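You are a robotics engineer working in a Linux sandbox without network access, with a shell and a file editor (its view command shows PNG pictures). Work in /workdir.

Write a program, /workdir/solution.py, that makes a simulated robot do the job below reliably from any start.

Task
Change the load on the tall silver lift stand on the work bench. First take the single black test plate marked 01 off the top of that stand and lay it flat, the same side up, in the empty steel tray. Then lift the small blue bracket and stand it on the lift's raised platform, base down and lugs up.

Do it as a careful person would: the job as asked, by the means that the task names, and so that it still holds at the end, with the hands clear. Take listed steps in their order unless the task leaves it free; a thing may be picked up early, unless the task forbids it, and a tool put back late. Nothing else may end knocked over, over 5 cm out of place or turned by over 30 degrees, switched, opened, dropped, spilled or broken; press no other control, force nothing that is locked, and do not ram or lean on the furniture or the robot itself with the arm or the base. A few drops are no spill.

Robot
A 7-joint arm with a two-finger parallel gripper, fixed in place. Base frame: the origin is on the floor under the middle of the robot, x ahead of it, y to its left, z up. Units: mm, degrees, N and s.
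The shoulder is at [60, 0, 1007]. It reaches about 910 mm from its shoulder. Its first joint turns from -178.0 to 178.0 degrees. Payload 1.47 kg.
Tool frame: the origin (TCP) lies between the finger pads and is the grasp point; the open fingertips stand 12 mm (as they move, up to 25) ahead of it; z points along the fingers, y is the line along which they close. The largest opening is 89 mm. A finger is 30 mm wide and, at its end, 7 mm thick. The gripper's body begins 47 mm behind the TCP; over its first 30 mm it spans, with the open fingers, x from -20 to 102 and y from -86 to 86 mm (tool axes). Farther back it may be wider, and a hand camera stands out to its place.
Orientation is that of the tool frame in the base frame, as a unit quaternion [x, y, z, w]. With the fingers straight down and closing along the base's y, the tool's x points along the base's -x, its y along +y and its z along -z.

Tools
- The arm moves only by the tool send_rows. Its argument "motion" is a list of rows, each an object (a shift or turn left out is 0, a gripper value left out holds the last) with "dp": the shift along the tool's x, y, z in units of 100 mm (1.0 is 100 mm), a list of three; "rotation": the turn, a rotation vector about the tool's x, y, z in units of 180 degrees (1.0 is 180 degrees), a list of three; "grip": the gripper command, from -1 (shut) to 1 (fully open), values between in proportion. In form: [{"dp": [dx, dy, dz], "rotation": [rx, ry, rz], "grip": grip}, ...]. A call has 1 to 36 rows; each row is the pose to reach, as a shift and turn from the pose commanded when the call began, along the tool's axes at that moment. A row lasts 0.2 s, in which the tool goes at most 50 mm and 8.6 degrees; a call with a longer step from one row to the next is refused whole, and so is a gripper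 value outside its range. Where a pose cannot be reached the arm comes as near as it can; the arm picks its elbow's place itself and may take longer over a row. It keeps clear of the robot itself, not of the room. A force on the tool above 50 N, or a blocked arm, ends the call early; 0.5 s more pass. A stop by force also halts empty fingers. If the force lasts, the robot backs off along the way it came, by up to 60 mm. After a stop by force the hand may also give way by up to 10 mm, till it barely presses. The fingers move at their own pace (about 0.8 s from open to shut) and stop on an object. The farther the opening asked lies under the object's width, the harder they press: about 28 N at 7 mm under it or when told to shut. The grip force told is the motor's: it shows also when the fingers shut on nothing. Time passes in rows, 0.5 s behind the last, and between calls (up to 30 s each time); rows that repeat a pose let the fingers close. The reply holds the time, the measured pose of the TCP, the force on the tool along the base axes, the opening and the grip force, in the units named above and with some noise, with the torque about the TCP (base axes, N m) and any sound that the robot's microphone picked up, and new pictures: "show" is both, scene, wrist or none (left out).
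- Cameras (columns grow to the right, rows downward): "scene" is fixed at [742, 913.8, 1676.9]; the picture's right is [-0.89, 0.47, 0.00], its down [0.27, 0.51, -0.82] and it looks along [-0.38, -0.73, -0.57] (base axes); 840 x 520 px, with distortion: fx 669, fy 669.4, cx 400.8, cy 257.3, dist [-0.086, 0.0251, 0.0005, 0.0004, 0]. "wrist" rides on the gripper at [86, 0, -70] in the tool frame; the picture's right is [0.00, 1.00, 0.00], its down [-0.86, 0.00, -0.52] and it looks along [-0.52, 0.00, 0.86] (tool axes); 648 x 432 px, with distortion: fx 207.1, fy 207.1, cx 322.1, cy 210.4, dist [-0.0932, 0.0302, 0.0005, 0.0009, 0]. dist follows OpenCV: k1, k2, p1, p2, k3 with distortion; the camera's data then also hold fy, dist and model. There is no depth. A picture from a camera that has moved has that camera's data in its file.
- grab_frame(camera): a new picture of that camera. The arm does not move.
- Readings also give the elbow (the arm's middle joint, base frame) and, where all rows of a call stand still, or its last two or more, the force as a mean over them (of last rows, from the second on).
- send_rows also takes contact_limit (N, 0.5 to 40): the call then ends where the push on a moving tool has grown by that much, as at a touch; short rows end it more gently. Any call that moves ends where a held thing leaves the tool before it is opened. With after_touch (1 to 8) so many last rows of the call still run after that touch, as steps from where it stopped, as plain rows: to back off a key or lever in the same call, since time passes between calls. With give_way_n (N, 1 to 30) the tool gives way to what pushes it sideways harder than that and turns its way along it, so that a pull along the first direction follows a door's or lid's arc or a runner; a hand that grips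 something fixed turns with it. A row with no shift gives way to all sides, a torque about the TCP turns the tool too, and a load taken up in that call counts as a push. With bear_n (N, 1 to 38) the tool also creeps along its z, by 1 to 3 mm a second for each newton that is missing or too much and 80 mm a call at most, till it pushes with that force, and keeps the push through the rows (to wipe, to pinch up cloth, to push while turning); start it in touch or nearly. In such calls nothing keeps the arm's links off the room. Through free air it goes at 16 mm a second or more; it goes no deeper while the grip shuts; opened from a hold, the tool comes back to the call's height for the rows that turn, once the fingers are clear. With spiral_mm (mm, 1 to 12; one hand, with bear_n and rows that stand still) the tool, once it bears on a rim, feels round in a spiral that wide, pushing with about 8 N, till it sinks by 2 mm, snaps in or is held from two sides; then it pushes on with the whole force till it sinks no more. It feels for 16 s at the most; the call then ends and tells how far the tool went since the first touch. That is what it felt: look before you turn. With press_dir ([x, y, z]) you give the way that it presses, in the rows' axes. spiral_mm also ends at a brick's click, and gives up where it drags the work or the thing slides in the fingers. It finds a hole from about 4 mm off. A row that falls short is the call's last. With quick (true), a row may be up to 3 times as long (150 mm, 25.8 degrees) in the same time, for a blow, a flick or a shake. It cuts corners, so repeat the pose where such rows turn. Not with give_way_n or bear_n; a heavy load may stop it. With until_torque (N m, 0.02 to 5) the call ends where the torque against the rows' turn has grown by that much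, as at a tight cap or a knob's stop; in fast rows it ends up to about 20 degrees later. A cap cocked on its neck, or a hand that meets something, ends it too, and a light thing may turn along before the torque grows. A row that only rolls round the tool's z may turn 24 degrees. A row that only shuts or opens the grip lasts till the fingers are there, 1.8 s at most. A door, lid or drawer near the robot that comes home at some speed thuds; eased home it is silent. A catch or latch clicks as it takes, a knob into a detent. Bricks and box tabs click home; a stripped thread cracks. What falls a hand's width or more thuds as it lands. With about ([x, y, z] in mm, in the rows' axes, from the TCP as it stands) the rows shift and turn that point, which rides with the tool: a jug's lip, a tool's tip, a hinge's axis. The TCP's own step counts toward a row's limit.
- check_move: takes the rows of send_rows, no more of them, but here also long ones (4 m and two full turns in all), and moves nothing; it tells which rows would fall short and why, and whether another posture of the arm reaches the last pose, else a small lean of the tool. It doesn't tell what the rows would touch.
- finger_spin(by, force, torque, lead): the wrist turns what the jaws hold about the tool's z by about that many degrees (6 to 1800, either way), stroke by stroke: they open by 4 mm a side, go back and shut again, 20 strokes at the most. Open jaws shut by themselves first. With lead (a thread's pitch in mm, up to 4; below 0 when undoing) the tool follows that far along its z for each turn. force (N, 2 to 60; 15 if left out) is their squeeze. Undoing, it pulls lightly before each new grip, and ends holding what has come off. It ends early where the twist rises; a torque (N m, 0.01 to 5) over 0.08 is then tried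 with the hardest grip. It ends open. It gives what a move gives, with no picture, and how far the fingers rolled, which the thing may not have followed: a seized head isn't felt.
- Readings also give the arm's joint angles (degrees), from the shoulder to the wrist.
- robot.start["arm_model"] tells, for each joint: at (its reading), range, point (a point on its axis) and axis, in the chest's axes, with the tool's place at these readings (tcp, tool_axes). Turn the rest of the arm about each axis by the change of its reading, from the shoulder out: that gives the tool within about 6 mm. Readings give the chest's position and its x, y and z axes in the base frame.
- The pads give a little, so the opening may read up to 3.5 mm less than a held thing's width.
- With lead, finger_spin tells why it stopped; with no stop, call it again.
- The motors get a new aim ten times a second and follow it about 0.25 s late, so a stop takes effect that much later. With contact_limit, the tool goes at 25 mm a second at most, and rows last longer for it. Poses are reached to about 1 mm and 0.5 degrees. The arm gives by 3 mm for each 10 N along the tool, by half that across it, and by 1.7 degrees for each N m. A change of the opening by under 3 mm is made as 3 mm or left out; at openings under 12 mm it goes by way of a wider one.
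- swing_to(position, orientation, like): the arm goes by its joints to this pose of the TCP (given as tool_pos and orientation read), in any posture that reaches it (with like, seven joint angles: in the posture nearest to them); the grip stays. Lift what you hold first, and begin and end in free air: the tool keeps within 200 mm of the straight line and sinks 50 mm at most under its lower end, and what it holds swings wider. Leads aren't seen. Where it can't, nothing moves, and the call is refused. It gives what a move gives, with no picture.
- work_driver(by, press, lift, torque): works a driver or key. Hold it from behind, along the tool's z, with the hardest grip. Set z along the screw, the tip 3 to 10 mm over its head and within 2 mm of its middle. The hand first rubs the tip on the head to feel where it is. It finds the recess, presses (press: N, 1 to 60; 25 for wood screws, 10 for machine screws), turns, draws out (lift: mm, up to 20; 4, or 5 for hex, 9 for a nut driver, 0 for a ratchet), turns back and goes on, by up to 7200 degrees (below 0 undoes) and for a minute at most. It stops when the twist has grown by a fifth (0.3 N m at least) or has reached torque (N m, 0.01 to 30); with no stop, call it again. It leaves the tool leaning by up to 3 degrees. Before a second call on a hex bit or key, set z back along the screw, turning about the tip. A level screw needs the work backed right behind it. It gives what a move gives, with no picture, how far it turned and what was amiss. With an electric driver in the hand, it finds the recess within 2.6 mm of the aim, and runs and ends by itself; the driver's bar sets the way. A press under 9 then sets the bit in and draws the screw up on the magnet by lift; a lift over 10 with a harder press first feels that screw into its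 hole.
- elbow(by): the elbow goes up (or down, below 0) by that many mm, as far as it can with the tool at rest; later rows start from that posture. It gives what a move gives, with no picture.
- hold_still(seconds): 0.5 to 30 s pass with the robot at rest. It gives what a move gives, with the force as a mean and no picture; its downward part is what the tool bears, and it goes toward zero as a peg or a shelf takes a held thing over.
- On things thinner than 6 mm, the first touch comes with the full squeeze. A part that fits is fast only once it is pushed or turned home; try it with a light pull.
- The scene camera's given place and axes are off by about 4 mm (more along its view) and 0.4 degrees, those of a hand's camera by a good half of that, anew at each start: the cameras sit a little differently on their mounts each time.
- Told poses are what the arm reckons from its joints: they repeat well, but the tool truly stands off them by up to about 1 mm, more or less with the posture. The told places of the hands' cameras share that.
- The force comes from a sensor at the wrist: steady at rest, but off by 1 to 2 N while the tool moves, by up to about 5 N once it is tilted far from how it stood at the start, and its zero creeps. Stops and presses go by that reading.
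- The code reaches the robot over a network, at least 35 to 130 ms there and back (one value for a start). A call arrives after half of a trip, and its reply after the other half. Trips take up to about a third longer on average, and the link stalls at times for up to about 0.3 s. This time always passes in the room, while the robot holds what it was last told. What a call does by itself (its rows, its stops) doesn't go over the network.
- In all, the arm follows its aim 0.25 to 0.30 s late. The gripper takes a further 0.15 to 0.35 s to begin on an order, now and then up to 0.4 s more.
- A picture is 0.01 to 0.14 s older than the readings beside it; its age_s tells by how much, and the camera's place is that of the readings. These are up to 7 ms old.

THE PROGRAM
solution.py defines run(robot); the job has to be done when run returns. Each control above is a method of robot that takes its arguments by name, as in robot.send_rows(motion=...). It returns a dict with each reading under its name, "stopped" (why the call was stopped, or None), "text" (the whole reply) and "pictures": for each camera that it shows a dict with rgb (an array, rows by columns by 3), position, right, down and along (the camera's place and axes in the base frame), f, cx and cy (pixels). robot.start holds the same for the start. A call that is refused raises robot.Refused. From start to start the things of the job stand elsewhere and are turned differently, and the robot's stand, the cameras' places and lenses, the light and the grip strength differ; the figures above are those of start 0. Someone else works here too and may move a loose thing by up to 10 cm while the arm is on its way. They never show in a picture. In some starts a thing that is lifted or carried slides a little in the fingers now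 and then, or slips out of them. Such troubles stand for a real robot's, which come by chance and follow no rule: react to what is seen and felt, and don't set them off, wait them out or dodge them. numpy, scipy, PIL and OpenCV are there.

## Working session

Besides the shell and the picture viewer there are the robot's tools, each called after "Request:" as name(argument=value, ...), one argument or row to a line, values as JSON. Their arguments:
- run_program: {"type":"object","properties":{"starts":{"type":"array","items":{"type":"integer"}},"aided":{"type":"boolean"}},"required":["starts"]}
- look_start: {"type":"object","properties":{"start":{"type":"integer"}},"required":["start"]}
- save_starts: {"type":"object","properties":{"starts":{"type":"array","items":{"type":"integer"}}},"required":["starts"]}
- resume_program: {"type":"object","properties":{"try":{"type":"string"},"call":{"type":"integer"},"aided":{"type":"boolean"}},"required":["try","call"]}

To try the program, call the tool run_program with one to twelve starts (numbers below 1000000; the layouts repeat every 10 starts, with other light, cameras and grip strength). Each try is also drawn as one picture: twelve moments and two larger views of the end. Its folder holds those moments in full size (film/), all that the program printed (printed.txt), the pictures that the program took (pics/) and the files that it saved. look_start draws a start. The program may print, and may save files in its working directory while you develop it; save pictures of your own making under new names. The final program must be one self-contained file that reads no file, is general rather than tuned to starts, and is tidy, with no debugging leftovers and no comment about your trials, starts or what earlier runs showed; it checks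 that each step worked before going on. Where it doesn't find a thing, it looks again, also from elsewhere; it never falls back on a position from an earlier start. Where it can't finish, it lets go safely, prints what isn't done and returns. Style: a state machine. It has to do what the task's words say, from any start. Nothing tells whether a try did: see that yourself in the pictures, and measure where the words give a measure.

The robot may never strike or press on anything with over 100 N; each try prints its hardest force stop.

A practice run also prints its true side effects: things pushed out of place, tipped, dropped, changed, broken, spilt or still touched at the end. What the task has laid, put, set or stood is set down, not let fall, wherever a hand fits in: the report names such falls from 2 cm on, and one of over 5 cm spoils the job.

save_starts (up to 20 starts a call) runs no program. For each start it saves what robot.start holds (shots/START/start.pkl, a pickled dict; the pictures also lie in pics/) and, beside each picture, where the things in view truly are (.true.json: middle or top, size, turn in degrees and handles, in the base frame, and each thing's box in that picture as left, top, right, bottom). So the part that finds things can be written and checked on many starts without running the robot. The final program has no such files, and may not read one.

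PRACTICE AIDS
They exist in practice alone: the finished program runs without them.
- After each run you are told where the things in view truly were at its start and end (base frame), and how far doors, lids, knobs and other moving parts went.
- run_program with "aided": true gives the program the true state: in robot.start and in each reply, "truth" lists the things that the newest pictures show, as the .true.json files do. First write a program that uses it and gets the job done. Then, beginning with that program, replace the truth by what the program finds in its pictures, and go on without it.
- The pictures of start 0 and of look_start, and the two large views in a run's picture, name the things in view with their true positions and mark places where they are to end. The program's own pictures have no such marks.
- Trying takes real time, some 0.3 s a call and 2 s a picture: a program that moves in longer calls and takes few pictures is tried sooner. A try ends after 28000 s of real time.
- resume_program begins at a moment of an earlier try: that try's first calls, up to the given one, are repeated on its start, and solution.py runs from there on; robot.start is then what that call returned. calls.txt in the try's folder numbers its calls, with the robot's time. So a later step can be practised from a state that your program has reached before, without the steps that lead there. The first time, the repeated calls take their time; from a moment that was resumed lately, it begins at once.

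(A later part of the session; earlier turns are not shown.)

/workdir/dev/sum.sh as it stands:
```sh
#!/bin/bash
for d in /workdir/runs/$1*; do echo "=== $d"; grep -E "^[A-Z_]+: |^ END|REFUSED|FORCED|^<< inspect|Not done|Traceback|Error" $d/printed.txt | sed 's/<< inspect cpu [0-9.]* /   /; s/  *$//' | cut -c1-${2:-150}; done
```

```bash
cd /workdir && ls && cat dev/build.sh && dev/sum.sh 021 | head -120
```

```text
__pycache__
dev
pics
runs
shots
solution.py
start0
#!/bin/bash
# build.sh [dbg] [extra files]
cd /workdir; cat dev/p1_geometry.py dev/p2_vision.py dev/p3_models.py dev/p4_motion.py dev/p5_job.py > dev/vis.py
cp dev/vis.py solution.py
for f in "$@"; do cat dev/$f.py >> solution.py; done
python3 -m py_compile solution.py && wc -l solution.py
=== /workdir/runs/021_start44
PICK: the test plate left the fingers
   the test plate [ 562.1  478.9 1216.2] yaw 48.9 slope 0.0 TRUE [563.0, 479.0, 1216.0] -42.0 tilt 0 [1213.0, 1218.0]
FORCED DROP the test plate row 3 of 8 at [ 490.   399.5 1263.3]
PICK: the test plate left the fingers
   the test plate [478.8 362.  920.6] yaw 81.6 slope 13.7 TRUE [479.0, 362.0, 921.0] 82.0 tilt 14 [905.0, 937.0]
   the blue bracket [573.3 -14.9 900. ] yaw 6.9 slope 0.0 TRUE [573.0, -15.0, 919.0] 7.0 tilt 0 [900.0, 938.0]
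FORCED DROP the blue bracket row 6 of 10 at [ 554.8  471.5 1279.4]
CARRY: the blue bracket left the fingers
   the blue bracket [ 554.4  456.  1214.1] yaw 68.8 slope 0.0 TRUE [555.0, 456.0, 1231.0] 69.0 tilt 0 [1212.0, 1250.0]
PICK: the blue bracket left the fingers
   the blue bracket [ 554.7  455.5 1214.1] yaw 69.0 slope 0.0 TRUE [656.0, 94.0, 916.0] 51.0 tilt 95 [897.0, 935.0]
INSPECT: the blue bracket is not there
   the blue bracket [ 554.7  455.5 1214.1] yaw 69.0 slope 0.0 TRUE [656.0, 94.0, 916.0] 51.0 tilt 95 [897.0, 935.0]
   the blue bracket [643.7 105.4 911.1] yaw 51.2 slope 84.8 TRUE [656.0, 94.0, 916.0] 51.0 tilt 95 [897.0, 935.0]
PICK: the fingers met something on their way to the blue bracket
   the blue bracket [641.4 104.4 914. ] yaw 51.1 slope 90.0 TRUE [656.0, 94.0, 916.0] 51.0 tilt 95 [897.0, 935.0]
PICK: the fingers met something on their way to the blue bracket
   the blue bracket [641.  104.4 914. ] yaw 52.0 slope 90.0 TRUE [656.0, 94.0, 916.0] 51.0 tilt 95 [897.0, 935.0]
CARRY: the lift's platform is not to be seen in its raised place
CARRY: the lift's platform is not to be seen in its raised place
CARRY: the lift's platform is not to be seen in its raised place
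   the blue bracket [452.  194.2 914. ] yaw 125.1 slope 90.0 TRUE [466.0, 205.0, 914.0] 125.0 tilt 90 [900.0, 928.0]
PICK: the blue bracket is not where it was
   the blue bracket [425.  101.4 914. ] yaw 128.0 slope 90.0 TRUE [440.0, 114.0, 914.0] 131.0 tilt 90 [900.0, 928.0]
   the blue bracket [425.3 102.  914. ] yaw 130.6 slope 90.0 TRUE [440.0, 114.0, 914.0] 131.0 tilt 90 [900.0, 928.0]
CARRY: the arm cannot get there
CARRY: the arm cannot get there
CARRY: the arm cannot get there
   the blue bracket [454.  200.1 914. ] yaw 23.1 slope 90.0 TRUE [461.0, 183.0, 914.0] 22.0 tilt 90 [900.0, 928.0]
LOWER: nothing bears the blue bracket there
LOWER: nothing bears the blue bracket there
LOWER: nothing bears the blue bracket there
LOWER: nothing bears the blue bracket there
LOWER: nothing bears the blue bracket there
CARRY: the blue bracket left the fingers
   the blue bracket [518.  112.3 930.9] yaw 22.6 slope 131.4 TRUE [506.0, 107.0, 919.0] -156.0 tilt 0 [900.0, 938.0]
   the blue bracket [506.  106.3 900. ] yaw 23.7 slope 0.0 TRUE [506.0, 107.0, 919.0] -156.0 tilt 0 [900.0, 938.0]
 END {'SURVEY': 1, 'SEARCH': 1, 'INSPECT': 15, 'PICK': 12, 'CARRY': 18, 'LOWER': 9, 'CHECK': 2, 'REVIEW': 1} todo []
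=== /workdir/runs/021_start54
FORCED DROP the test plate row 7 of 12 at [ 407.8  448.1 1009. ]
CARRY: the test plate left the fingers
   the test plate [416.2 440.9 905.5] yaw 35.1 slope 0.0 TRUE [417.0, 441.0, 906.0] -55.0 tilt 0 [904.0, 909.0]
   the blue bracket [572.8 -14.1 900. ] yaw 6.6 slope 0.0 TRUE [573.0, -15.0, 919.0] 7.0 tilt 0 [900.0, 938.0]
FORCED DROP the blue bracket row 4 of 11 at [ 530.9  445.7 1281.3]
CARRY: the blue bracket left the fingers
   the blue bracket [573.  -14.4 900. ] yaw 7.0 slope 0.0 TRUE [445.0, 397.0, 926.0] 17.0 tilt 9 [904.0, 949.0]
INSPECT: the blue bracket is not there
   the blue bracket [442.9 398.  908.2] yaw 18.0 slope 7.2 TRUE [445.0, 397.0, 926.0] 17.0 tilt 9 [904.0, 949.0]
   the blue bracket [444.  398.4 906.7] yaw 16.7 slope 6.8 TRUE [445.0, 397.0, 926.0] 17.0 tilt 9 [904.0, 949.0]
 END {'SURVEY': 1, 'INSPECT': 5, 'PICK': 4, 'CARRY': 3, 'LOWER': 2, 'CHECK': 2, 'REVIEW': 1} todo []
=== /workdir/runs/021_start58
PICK: the test plate left the fingers
   the test plate [ 598.4  514.9 1215.9] yaw 48.5 slope 0.0 TRUE [599.0, 515.0, 1216.0] -42.0 tilt 0 [1213.0, 1218.0]
FORCED DROP the test plate row 4 of 8 at [ 518.3  426.1 1263.7]
PICK: the test plate left the fingers
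   the test plate [522.3 424.3 902.5] yaw 49.7 slope 0.0 TRUE [523.0, 424.0, 902.0] -40.0 tilt 0 [900.0, 905.0]
   the blue bracket [320.3 270.2 900. ] yaw 146.6 slope 0.0 TRUE [321.0, 270.0, 919.0] -34.0 tilt 0 [900.0, 938.0]
FORCED DROP the blue bracket row 0 of 10 at [ 524.9  434.7 1283.9]
CARRY: the blue bracket left the fingers
   the blue bracket [532.2 407.6 900. ] yaw 29.1 slope 0.0 TRUE [532.0, 407.0, 919.0] -151.0 tilt 0 [900.0, 938.0]
 END {'SURVEY': 1, 'INSPECT': 4, 'PICK': 5, 'CARRY': 3, 'LOWER': 2, 'CHECK': 2, 'REVIEW': 1} todo []
=== /workdir/runs/021_start59
FORCED DROP the test plate row 2 of 8 at [ 500.3  342.3 1261. ]
PICK: the test plate left the fingers
   the test plate [609.6 188.5 904.6] yaw 64.6 slope 4.0 TRUE [609.0, 191.0, 906.0] -25.0 tilt 4 [900.0, 912.0]
   the test plate [608.2 190.3 904.8] yaw 64.4 slope 3.4 TRUE [609.0, 191.0, 906.0] -25.0 tilt 4 [900.0, 912.0]
   the blue bracket [354.1  35.6 900. ] yaw 122.5 slope 0.0 TRUE [354.0, 35.0, 919.0] -57.0 tilt 0 [900.0, 938.0]
FORCED DROP the blue bracket row 7 of 10 at [ 556.1  402.1 1276.4]
CARRY: the blue bracket left the fingers
   the blue bracket [ 545.3  389.6 1213.9] yaw 39.4 slope 0.0 TRUE [546.0, 390.0, 1231.0] 39.0 tilt 0 [1212.0, 1250.0]
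 END {'SURVEY': 1, 'INSPECT': 4, 'PICK': 4, 'CARRY': 3, 'LOWER': 2, 'CHECK': 2, 'REVIEW': 1} todo []
=== /workdir/runs/021_start60
FORCED DROP the test plate row 5 of 14 at [ 404.1  386.9 1096.8]
CARRY: the test plate left the fingers
   the test plate [461.5 412.3 902.5] yaw 22.1 slope 0.0 TRUE [461.0, 411.0, 902.0] -68.0 tilt 0 [900.0, 905.0]
   the test plate [461.5 411.6 902.5] yaw 22.1 slope 0.0 TRUE [461.0, 411.0, 902.0] -68.0 tilt 0 [900.0, 905.0]
   the blue bracket [533.3  88.7 900. ] yaw -11.1 slope 0.0 TRUE [533.0, 88.0, 919.0] 169.0 tilt 0 [900.0, 938.0]
FORCED DROP the blue bracket row 2 of 10 at [ 549.5  463.6 1280.5]
CARRY: the blue bracket left the fingers
   the blue bracket [532.6  88.5 900. ] yaw -11.2 slope 0.0 TRUE [541.0, 458.0, 919.0] -153.0 tilt 0 [900.0, 938.0]
INSPECT: the blue bracket is not there
   the blue bracket [541.6 458.5 900. ] yaw 27.6 slope 0.0 TRUE [541.0, 458.0, 919.0] -153.0 tilt 0 [900.0, 938.0]
 END {'SURVEY': 1, 'INSPECT': 5, 'PICK': 4, 'CARRY': 4, 'LOWER': 2, 'CHECK': 2, 'REVIEW': 1} todo []
=== /workdir/runs/021_start61
FORCED DROP the test plate row 1 of 8 at [ 516.5  359.3 1256.9]
PICK: the test plate left the fingers
   the test plate [ 546.3  387.6 1214.9] yaw 47.0 slope 0.0 TRUE [547.0, 388.0, 1216.0] -43.0 tilt 0 [1213.0, 1218.0]
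PICK: the test plate left the fingers
   the test plate [ 549.4  386.2 1214.9] yaw 46.1 slope 0.0 TRUE [550.0, 387.0, 1216.0] -44.0 tilt 0 [1213.0, 1218.0]
   the blue bracket [330.6 132.9 900. ] yaw 26.2 slope 0.0 TRUE [332.0, 133.0, 919.0] 26.0 tilt 0 [900.0, 938.0]
    REFUSED swing_to it found no way there; nothing moved
    REFUSED swing_to it found no way there; nothing moved
FORCED DROP the blue bracket row 2 of 10 at [ 514.3  357.4 1284.4]
CARRY: the blue bracket left the fingers
   the blue bracket [331.9 134.  900. ] yaw 26.4 slope 0.0 TRUE [507.0, 349.0, 919.0] 42.0 tilt 0 [900.0, 938.0]
INSPECT: the blue bracket is not there
   the blue bracket [507.1 348.1 900. ] yaw 42.1 slope 0.0 TRUE [507.0, 349.0, 919.0] 42.0 tilt 0 [900.0, 938.0]
 END {'SURVEY': 1, 'INSPECT': 5, 'PICK': 5, 'CARRY': 3, 'LOWER': 2, 'CHECK': 2, 'REVIEW': 1} todo []
=== /workdir/runs/021_start62
FORCED DROP the test plate row 3 of 12 at [ 382.1  331.4 1127.2]
CARRY: the test plate left the fingers
   the test plate [417.3 361.7 915.9] yaw 51.2 slope 21.2 TRUE [416.0, 361.0, 915.0] -39.0 tilt 18 [900.0, 929.0]
   the blue bracket [407.5  90.  900. ] yaw 140.6 slope 0.0 TRUE [407.0, 91.0, 919.0] 141.0 tilt 0 [900.0, 938.0]
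FORCED DROP the blue bracket row 10 of 17 at [ 431.8  313.1 1249.4]
CARRY: the blue bracket left the fingers
   the blue bracket [435.5 294.2 921.7] yaw 25.0 slope 0.7 TRUE [434.0, 294.0, 941.0] -155.0 tilt 0 [922.0, 960.0]
 END {'SURVEY': 1, 'INSPECT': 3, 'PICK': 4, 'CARRY': 4, 'LOWER': 2, 'CHECK': 2, 'REVIEW': 1} todo []
=== /workdir/runs/021_start63
FORCED DROP the test plate row 4 of 8 at [ 406.1  388.8 1263.6]
PICK: the test plate left the fingers
   the test plate [414.6 394.4 902.5] yaw 45.8 slope 0.0 TRUE [415.0, 394.0, 902.0] -44.0 tilt 0 [900.0, 905.0]
   the blue bracket [393.8 180.8 900. ] yaw 41.5 slope 0.0 TRUE [394.0, 180.0, 919.0] 42.0 tilt 0 [900.0, 938.0]
PICK: the blue bracket is not where it was
   the blue bracket [356.8 101.7 900. ] yaw 46.0 slope 0.0 TRUE [357.0, 102.0, 919.0] 46.0 tilt 0 [900.0, 938.0]
   the blue bracket [357.  101.9 900. ] yaw 46.1 slope 0.0 TRUE [357.0, 102.0, 919.0] 46.0 tilt 0 [900.0, 938.0]
FORCED DROP the blue bracket row 10 of 17 at [ 395.8  345.  1250.1]
CARRY: the blue bracket left the fingers
   the blue bracket [396.1 313.8 906.2] yaw 33.5 slope 12.9 TRUE [396.0, 310.0, 925.0] 33.0 tilt 12 [900.0, 951.0]
PICK: the blue bracket left the fingers
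```

```bash
cd /workdir && dev/build.sh && awk 'length>120' solution.py | head; sed -n 1,420p solution.py
```

```text
1599 solution.py
"""Changes the load on the lift stand: the test plate goes into the tray, the bracket onto the lift.

Things are found by fitting their known shapes to the hand camera's pictures. Grips and postures are
planned on a model of the arm, and a state machine (class Job) does and checks one step after another.
Poses are 4 x 4 matrices in the base frame; units are mm, degrees and N.
"""
import copy
import functools
import itertools
from dataclasses import dataclass, replace
from enum import Enum, auto

import cv2
import numpy as np
from scipy.spatial.transform import Rotation

BENCH_Z = 900.0
PLATE_SIZE, PLATE_THICK = 80.0, 5.0
PLATFORM_SIZE, PLATFORM_HEIGHT = 76.0, 313.0
TRAY_SIZE, TRAY_RIM, TRAY_FLOOR = (200.0, 125.0), 22.0, 3.0
FULL_OPENING = 88.9
TRAVEL_Z = BENCH_Z + 200


# ---------------------------------------------------------------- geometry

def shift(x=0.0, y=0.0, z=0.0):
    pose = np.eye(4)
    pose[:3, 3] = x, y, z
    return pose


def turn(axis, degrees):
    pose = np.eye(4)
    pose[:3, :3] = Rotation.from_euler(axis, degrees, degrees=True).as_matrix()
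    return pose


def leaning(azimuth, tilt):
    """Hand whose fingers point down, leaning by tilt toward azimuth, with the camera on that side."""
    return turn('z', azimuth) @ turn('y', -tilt) @ turn('x', 180)


def apply(pose, points):
    """Points (n, 3) under a pose, or under each of a stack of poses."""
    return points @ np.swapaxes(pose[..., :3, :3], -1, -2) + pose[..., None, :3, 3]


def heading(vector):
    return np.degrees(np.arctan2(vector[1], vector[0]))


def polar(radius, azimuth):
    return radius * np.array([np.cos(np.radians(azimuth)), np.sin(np.radians(azimuth))])


def slope(pose):
    """Angle between a pose's z axis and the vertical."""
    return np.degrees(np.arccos(np.clip(pose[2, 2], -1, 1)))


def difference(start, end):
    """Shift and rotation vector from one pose to another, in the first one's axes."""
    step = np.linalg.inv(start) @ end
    return step[:3, 3], Rotation.from_matrix(step[:3, :3]).as_rotvec(degrees=True)


def distance(start, end):
    """Length and angle between two poses."""
    return tuple(np.linalg.norm(part) for part in difference(start, end))


def close(start, end, length, angle):
    return all(np.less(distance(start, end), (length, angle)))


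def between(start, end, shares):
    """Poses at the given shares of the straight way between two poses."""
    move, spin = difference(start, end)
    steps = np.tile(np.eye(4), (len(shares), 1, 1))
    steps[:, :3, 3] = np.outer(shares, move)
    steps[:, :3, :3] = Rotation.from_rotvec(np.outer(shares, spin), degrees=True).as_matrix()
    return start @ steps


def nudged(pose, change):
    """A pose shifted along, and turned about its own origin round, the base axes."""
    result = pose.copy()
    result[:3, 3] += change[:3]
    result[:3, :3] = Rotation.from_rotvec(change[3:], degrees=True).as_matrix() @ pose[:3, :3]
    return result


def block(xs, ys, zs):
    return np.array(list(itertools.product(xs, ys, zs)), float)


def filled(corners, spacing):
    """A grid of points throughout a body with eight corners, ordered as block() orders them."""
    grid = corners.reshape(2, 2, 2, 3)
    for axis in range(3):
        first, last = np.split(grid, 2, axis)
        count = int(np.ceil(np.linalg.norm(last - first, axis=-1).max() / spacing)) + 1
        grid = np.concatenate([first + share * (last - first) for share in np.linspace(0, 1, count)], axis)
    return grid.reshape(-1, 3)


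# ---------------------------------------------------------------- shapes, as lists of convex parts

def slab(size, low, high):
    return block((-size / 2, size / 2), (-size / 2, size / 2), (low, high))


def lug(ys):
    profile = [(-15, 7), (15, 7)] + [polar(15, angle) + (0, 23) for angle in range(0, 181, 20)]
    return np.array([(x, y, z) for x, z in profile for y in ys], float)


def tray_rim():
    """Only the rim gives the tray a dependable outline, since its outer walls mirror the bench."""
    inner = np.array(TRAY_SIZE) / 2 - 7
    rim = [(inner + polar(7, angle)) * signs for angle in (0, 45, 90)
           for signs in itertools.product((-1, 1), repeat=2)]
    return np.array([(x, y, z) for x, y in rim for z in (TRAY_RIM - 3, TRAY_RIM)])


PLATE_SHAPE = [slab(PLATE_SIZE, -PLATE_THICK / 2, PLATE_THICK / 2)]
PLATFORM_SHAPE = [slab(PLATFORM_SIZE, -4, 0)]
TRAY_SHAPE = [tray_rim()]
BRACKET_SHAPE = [block((-35, 35), (-14, 14), (0, 7)), lug((-14, -7)), lug((7, 14))]

# Room taken by the lift, from its platform's top, with x pointing away from the robot.
LIFT_BOXES = np.array([[(-38, -38, -5), (38, 38, 0)],          # platform
                       [(-10, 53, -200), (10, 100, 0)],        # upright with the limit switch
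                       [(-6, 68, 0), (6, 92, 25)],             # the switch's arm
                       [(-10, -94, -200), (10, -70, -4)],      # plain upright
                       [(-40, -40, -170), (40, 72, -70)],      # flange and lever
                       [(-17, -100, -194), (80, 100, -70)],    # crossbar, and the hoses behind it
                       [(-23, -23, -320), (90, 23, -190)],     # post
                       [(-34, -34, -320), (34, 34, -306)],     # foot
                       [(-48, -154, -320), (8, -64, -270)]],   # box with the air buttons
                      float)


def fingertip_z(opening):
    """How far the fingertips stand ahead of the TCP: their linkage carries them forward as they shut."""
    return np.sqrt(55.0 ** 2 - (35.5 - (FULL_OPENING - opening) / 2) ** 2) - 30.0


def finger_pair(opening, width, ys, zs):
    """Two boxes that ride with the fingers; ys count outward from the pads and zs from the tips."""
    return [block((-width / 2, width / 2), side * (opening / 2 + np.array(ys)), fingertip_z(opening) + np.array(zs))
            for side in (-1, 1)]


def finger_shape(opening):
    """The two pads, the ribs on their backs and their roots."""
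    return (finger_pair(opening, 30, (0, 7), (-37, 0)) + finger_pair(opening, 8, (7, 12), (-21, -9))
            + finger_pair(opening, 30, (7, 12), (-37, -21)))


def hand_shape(opening):
    """The hand without its fingers: two links, the body, the box on its back and the camera."""
    root, half = fingertip_z(opening) - 37, opening / 2
    links = [np.array([(x, side * y, z) for x in (-15, 15)
                       for y, z in ((half, root), (20, -75), (half + 16, root), (half / 2 + 66, -75))])
             for side in (-1, 1)]
    body = np.array([(sx * x, sy * 56, z) for sx in (-1, 1) for sy in (-1, 1) for x, z in ((21, -46), (40, -130))])
    return links + [body, block((-56, -30), (-18, 18), (-115, -78)), block((72, 108), (-20, 20), (-88, -54))]


def resting(shape, orientation, z):
    """Pose in which a shape, so turned, touches the level z, with its middle over the origin."""
    points = apply(orientation, np.vstack(shape))
    middle = (points.min(0) + points.max(0)) / 2
    return shift(-middle[0], -middle[1], z - points[:, 2].min()) @ orientation


def lowest(shape, pose):
    return apply(pose, np.vstack(shape))[:, 2].min()


# ---------------------------------------------------------------- vision

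class View:
    """One picture, its colours scaled so that the bench is (1, 1, 1), with its camera."""

    def __init__(self, picture, offset=(0, 0, 0)):
        self.axes = np.array([picture['right'], picture['down'], picture['along']], float)
        self.origin = np.array(picture['position'], float) + np.array(offset) @ self.axes
        self.focus = np.array([picture['f'], picture.get('fy', picture['f'])], float)
        self.centre = np.array([picture['cx'], picture['cy']], float)
        self.lens = np.array(picture.get('dist', np.zeros(5)), float)

        rgb = cv2.GaussianBlur(np.asarray(picture['rgb'], np.float32), (0, 0), 0.6)
        red, green, blue = cv2.split(rgb)
        level = (red + green) / 2
        wood = (level > 80) & (blue < 0.65 * level) & (blue > 0.35 * level) & (abs(green - 1.08 * red) < 0.17 * level)
        self.colour = rgb / (np.median(rgb[wood], axis=0) if wood.any() else np.float32([155, 165, 80]))
        red, green, blue = cv2.split(self.colour)
        self.light = (red + green) / 2
        self.yellow = (self.light - 0.6 * blue) / 0.4          # bench 1, grey 0, blue below 0
        self.warmth = self.yellow + 2 * self.light             # lowest for what is dark blue
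        self.bench = (self.yellow > 0.55 * self.light + 0.03) & (abs(green - red) < 0.13 * self.light + 0.02)
        self.blue = self.yellow < -0.35 * self.light - 0.15
        self.visible = np.ones(self.light.shape, bool)

    def within(self, frame):
        """The same view, for poses given in another frame."""
        other = copy.copy(self)
        other.axes, other.origin = self.axes @ frame[:3, :3], (self.origin - frame[:3, 3]) @ frame[:3, :3]
        return other

    def local(self, points):
        return (points - self.origin) @ self.axes.T

    def project(self, points):
        local = self.local(points)
        x, y = np.moveaxis(np.clip(local[..., :2] / np.maximum(local[..., 2:], 1.0), -3, 3), -1, 0)
        k1, k2, p1, p2, k3 = self.lens
        r2 = x * x + y * y
        gain = 1 + r2 * (k1 + r2 * (k2 + r2 * k3))
        bent = np.stack([x * gain + 2 * p1 * x * y + p2 * (r2 + 2 * x * x),
                         y * gain + 2 * p2 * x * y + p1 * (r2 + 2 * y * y)], -1)
        return bent * self.focus + self.centre

    def sample(self, image, pixels):
        """An image's values at a 2-D array of pixel positions; 0 outside of the picture."""
        return cv2.remap(image.astype(np.float32, copy=False), pixels.astype(np.float32), None, cv2.INTER_LINEAR)

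    def rim(self, points, spacing):
        """Points round the outline of a convex part, about spacing pixels apart, and the way it runs there."""
        local = self.local(points)
        flat = local[:, :2] / np.maximum(local[:, 2:], 1.0)
        order = cv2.convexHull(flat.astype(np.float32), returnPoints=False)[:, 0]
        along, ways = [], []
        for a, b in zip(order, np.roll(order, -1)):
            count = int(np.clip(np.linalg.norm(flat[b] - flat[a]) * self.focus[0] / spacing + 0.5, 1, 80))
            way = points[b] - points[a]
            along.append(points[a] + np.outer((np.arange(count) + 0.5) / count, way))
            ways.append(np.tile(way / max(np.linalg.norm(way), 1e-6), (count, 1)))
        return np.vstack(along), np.vstack(ways)

    def silhouette(self, shape, pose, grow=0):
        mask = np.zeros(self.light.shape, np.uint8)
        for part in shape:
            pixels = self.project(self.rim(apply(pose, part), 1.5)[0])
            cv2.fillPoly(mask, [np.round(pixels * 8).astype(np.int32)], 1, shift=3)
        return cv2.dilate(mask, np.ones((2 * grow + 1,) * 2, np.uint8)) > 0

    def hide(self, shape, pose, grow):
        self.visible &= ~self.silhouette(shape, pose, grow)

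    def outline(self, shape, pose):
        """Points on a shape's outline, in its own frame, with their pixels and outward normals."""
        rims = [self.rim(apply(pose, part), 3.0) for part in shape]
        polygons = [self.project(points).astype(np.float32) for points, _ in rims]
        found = []
        for index, (points, ways) in enumerate(rims):
            pixels = self.project(points)
            runs = self.project(points + 0.2 * ways) - pixels
            normals = np.c_[runs[:, 1], -runs[:, 0]] / np.maximum(np.linalg.norm(runs, axis=1), 1e-9)[:, None]
            outer = np.array([all(cv2.pointPolygonTest(polygon, tuple(pixel), False) < 0
                                  for other, polygon in enumerate(polygons) if other != index)
                              for pixel in pixels + normals])
            found.append(np.c_[apply(np.linalg.inv(pose), points), pixels, normals][outer if outer.any() else [0]])
        return np.split(np.vstack(found), [3, 5], axis=1)

    def edges(self, pixels, normals, reach, cue):
        """Offset and strength of the best edge along each normal; strength -1 where the place is hidden."""
        steps = np.arange(-reach - 0.5, reach + 0.75, 0.5)
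        lines = pixels[:, None] + steps[:, None] * normals[:, None]
        along = normals[:, None, ::-1] * (1, -1)
        values = np.mean([self.sample(getattr(self, cue), lines + k * along) for k in (-2, 0, 2)], axis=0)
        rise = values[:, 2:] - values[:, :-2]
        if cue == 'colour':
            rise = np.linalg.norm(rise, axis=-1) / np.sqrt(3)
        free = self.sample(self.visible, lines) > 0.99
        rise = np.where(free[:, 2:] & free[:, :-2], rise, 0)
        steps = steps[1:-1]
        peak = (rise[:, 1:-1] >= rise[:, :-2]) & (rise[:, 1:-1] > rise[:, 2:])
        merit = np.sqrt(np.maximum(rise[:, 1:-1], 0)) * peak * np.exp(-(steps[1:-1] / reach) ** 2)
        best, rows = merit.argmax(1) + 1, np.arange(len(rise))
        before, top, after = (rise[rows, best + k] for k in (-1, 0, 1))
        offsets = steps[best] + 0.25 * (after - before) / np.maximum(2 * top - before - after, 1e-6)
        strength = np.where(merit.max(1) > 0, top, 0)
        return np.clip(offsets, -reach, reach), np.where(free[:, len(steps) // 2 + 1], strength, -1)


def level_grid(middle, reach, cell, z):
    """Points of a square grid on a level; rows run along y, columns along x."""
    steps = np.arange(-reach, reach + cell / 2, cell)
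    x, y = np.meshgrid(middle[0] + steps, middle[1] + steps)
    return np.dstack([x, y, np.full_like(x, z)])


# How far a fit may shift along and turn about the axes of its frame.
SLIDING = np.array([50, 50, 0, 0, 0, 20.0])
LEVEL = np.array([50, 50, 30, 0, 0, 20.0])
LOOSE = np.array([50, 50, 30, 20, 20, 20.0])
BETWEEN_PADS = np.array([3, 0, 3, 0, 3, 0.0])
FAINTEST_EDGE = {'light': 0.02, 'colour': 0.02, 'yellow': 0.08, 'warmth': 0.1}


@dataclass
class Fit:
    pose: np.ndarray
    support: float     # share of the visible outline that lies on an edge
    seen: float        # share of the outline that is visible, in the best view

    def good(self, support=0.7, seen=0.35):
        return self.support >= support and self.seen >= seen


def fit_outline(shape, pose, views, cue, freedom, reach=8.0):
    """Moves a shape until its outline lies on the edges in the views, looking up to reach pixels away."""
    free = np.flatnonzero(freedom)
    total = np.zeros(len(free))
    for span in np.maximum(reach * np.array([1, 1, 0.7, 0.7, 0.5, 0.35, 0.25, 0, 0]), 2.0):
        matrix, vector = np.diag(freedom[free] ** -2.0), -total * freedom[free] ** -2.0
        for view in views:
            points, pixels, normals = view.outline(shape, pose)
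            offsets, strength = view.edges(pixels, normals, span, cue)
            weights = np.clip(strength / (4 * FAINTEST_EDGE[cue]), 0, 1) / (1 + (offsets / (0.35 * span)) ** 2)
            rates = np.column_stack([
                ((view.project(apply(nudged(pose, 0.1 * np.eye(6)[k]), points)) - pixels) * normals).sum(1) / 0.1
                for k in free])
            matrix += rates.T @ (rates * weights[:, None])
            vector += rates.T @ (offsets * weights)
        change = np.zeros(6)
        change[free] = np.linalg.solve(matrix, vector)
        total += change[free]
        pose = nudged(pose, change)
    on_edge, seen = [], []
    for view in views:
        offsets, strength = view.edges(*view.outline(shape, pose)[1:], 3.0, cue)
        on_edge.extend(((abs(offsets) < 1.5) & (strength > FAINTEST_EDGE[cue]))[strength >= 0])
        seen.append(np.mean(strength >= 0))
    return Fit(pose, np.mean(on_edge or [0]), max(seen))


def mount_offset(picture, tool, opening):
    """How far the hand camera sits off its told place, judged by the fingertips in its picture, or None."""
    view = View(picture)
    view.hide(finger_pair(opening, 34, (9, 14), (-45, -19)) + finger_pair(opening, 34, (-4, 14), (-45, -30)), tool, 3)
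    fit = Fit(tool, 0, 0)
    for reach in (10, 3):
        fit = fit_outline(finger_pair(opening, 29, (0.3, 7.8), (-40, -1.7)), fit.pose, [view], 'light',
                          np.array([3, 3, 3, 0, 0, 0.0]), reach)
    return view.axes @ (tool - fit.pose)[:3, 3] if fit.good(0.75) else None


def rectangle_scores(view, size, cue, grid, yaws):
    """For each yaw and place, how well a rectangle with a plain top that is not bench matches the view."""
    cell = grid[0, 1, 0] - grid[0, 0, 0]
    pixels = view.project(grid)
    seen = cv2.erode(np.float32(view.sample(view.visible, pixels) > 0.99), np.ones((3, 3), np.uint8))
    image = cv2.GaussianBlur(view.sample(getattr(view, cue), pixels), (0, 0), 0.8)
    gx, gy = (np.atleast_3d(cv2.Sobel(image, -1, *order, scale=1 / 8)) for order in ((1, 0), (0, 1)))
    xx, yy, xy = (gx * gx).mean(2), (gy * gy).mean(2), (gx * gy).mean(2)
    edge = (xx + yy) / (xx + yy + FAINTEST_EDGE[cue] ** 2) * seen
    double_angle = (xx - yy + 2j * xy) / (xx + yy + 1e-9) * edge
    unfit = np.maximum(edge, view.sample(view.bench, pixels) * seen)

    half = np.array(size) / 2
    window = level_grid((0, 0), cell * np.ceil(np.hypot(*half) / cell + 2), cell, 0)
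    scores = []
    for yaw in yaws:
        u, v = np.moveaxis(abs(window @ turn('z', yaw)[:3, :2]) - half, -1, 0)
        ends, sides = np.exp(-(u / cell) ** 2) * (v < 0), np.exp(-(v / cell) ** 2) * (u < 0)
        inside = np.float32((u < -3 * cell) & (v < -3 * cell))
        across = np.float32((double_angle * np.exp(-2j * np.radians(yaw))).real)
        length = np.maximum(cv2.filter2D(seen, -1, ends + sides), 0.7 * (ends + sides).sum())
        area = np.maximum(cv2.filter2D(seen, -1, inside), 10)
        scores.append(cv2.filter2D(across, -1, ends - sides) / length - cv2.filter2D(unfit, -1, inside) / area)
    return np.array(scores)


def peaks(values, grid, least, spacing):
    """The cells of the few highest values over a grid that are above least and spacing apart."""
    values, cells = values.copy(), []
    while len(cells) < 3 and values.max() > least:
        cells.append(np.unravel_index(values.argmax(), values.shape))
        values[np.linalg.norm(grid - grid[cells[-1]], axis=-1) < spacing] = -np.inf
    return cells


def match_rectangles(views, size, cue, planes, reach):
    """The best matches in all views together, as (score, pose), for a rectangle in the x-y plane of some poses."""
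    grid = level_grid((0, 0), reach, min(size) / 28, 0)
    yaws = range(0, 90 if size[0] == size[1] else 180, 5)
    matches = []
    for plane in planes:
        scores = np.mean([rectangle_scores(view.within(plane), size, cue, grid, yaws) for view in views], axis=0)
        best, turned = scores.max(0), scores.argmax(0)
        matches += [(best[cell], plane @ shift(*grid[cell]) @ turn('z', yaws[turned[cell]]))
                    for cell in peaks(best, grid, 0.15, min(size) / 2)]
    return sorted(matches, key=lambda match: -match[0])[:9]


def find_rectangle(shape, size, views, cue, freedom, planes, reach):
    """The pose of a flat rectangular thing whose top lies about in one of the planes, or None."""
    top = np.vstack(shape)[:, 2].max()
    fits = [(score, fit_outline(shape, pose @ shift(z=-top), views, cue, freedom, 6.0))
            for score, pose in match_rectangles(views, size, cue, planes, reach)]
    found = [(score + fit.support, fit.pose) for score, fit in fits
             if fit.good(0.68, 0.5) and score + fit.support > 1.1]
    return max(found, key=lambda item: item[0])[1] if found else None


def dark_spots(views, middle, reach):
    """Places on the level of middle where a dark patch, about as large as the plate, lies among lighter things."""
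    grid = level_grid(middle, reach, 5.0, middle[2])
    dark, seen = np.sum([[view.sample(image, view.project(grid))
                          for image in ((view.light < 0.5) & ~view.blue & view.visible, view.visible)]
                         for view in views], axis=0)
    inner, outer = (cv2.blur(dark, (size, size)) / np.maximum(cv2.blur(seen, (size, size)), 0.5) for size in (11, 31))
    return [grid[cell] for cell in peaks(inner - outer, grid, 0.35, PLATE_SIZE)]
```

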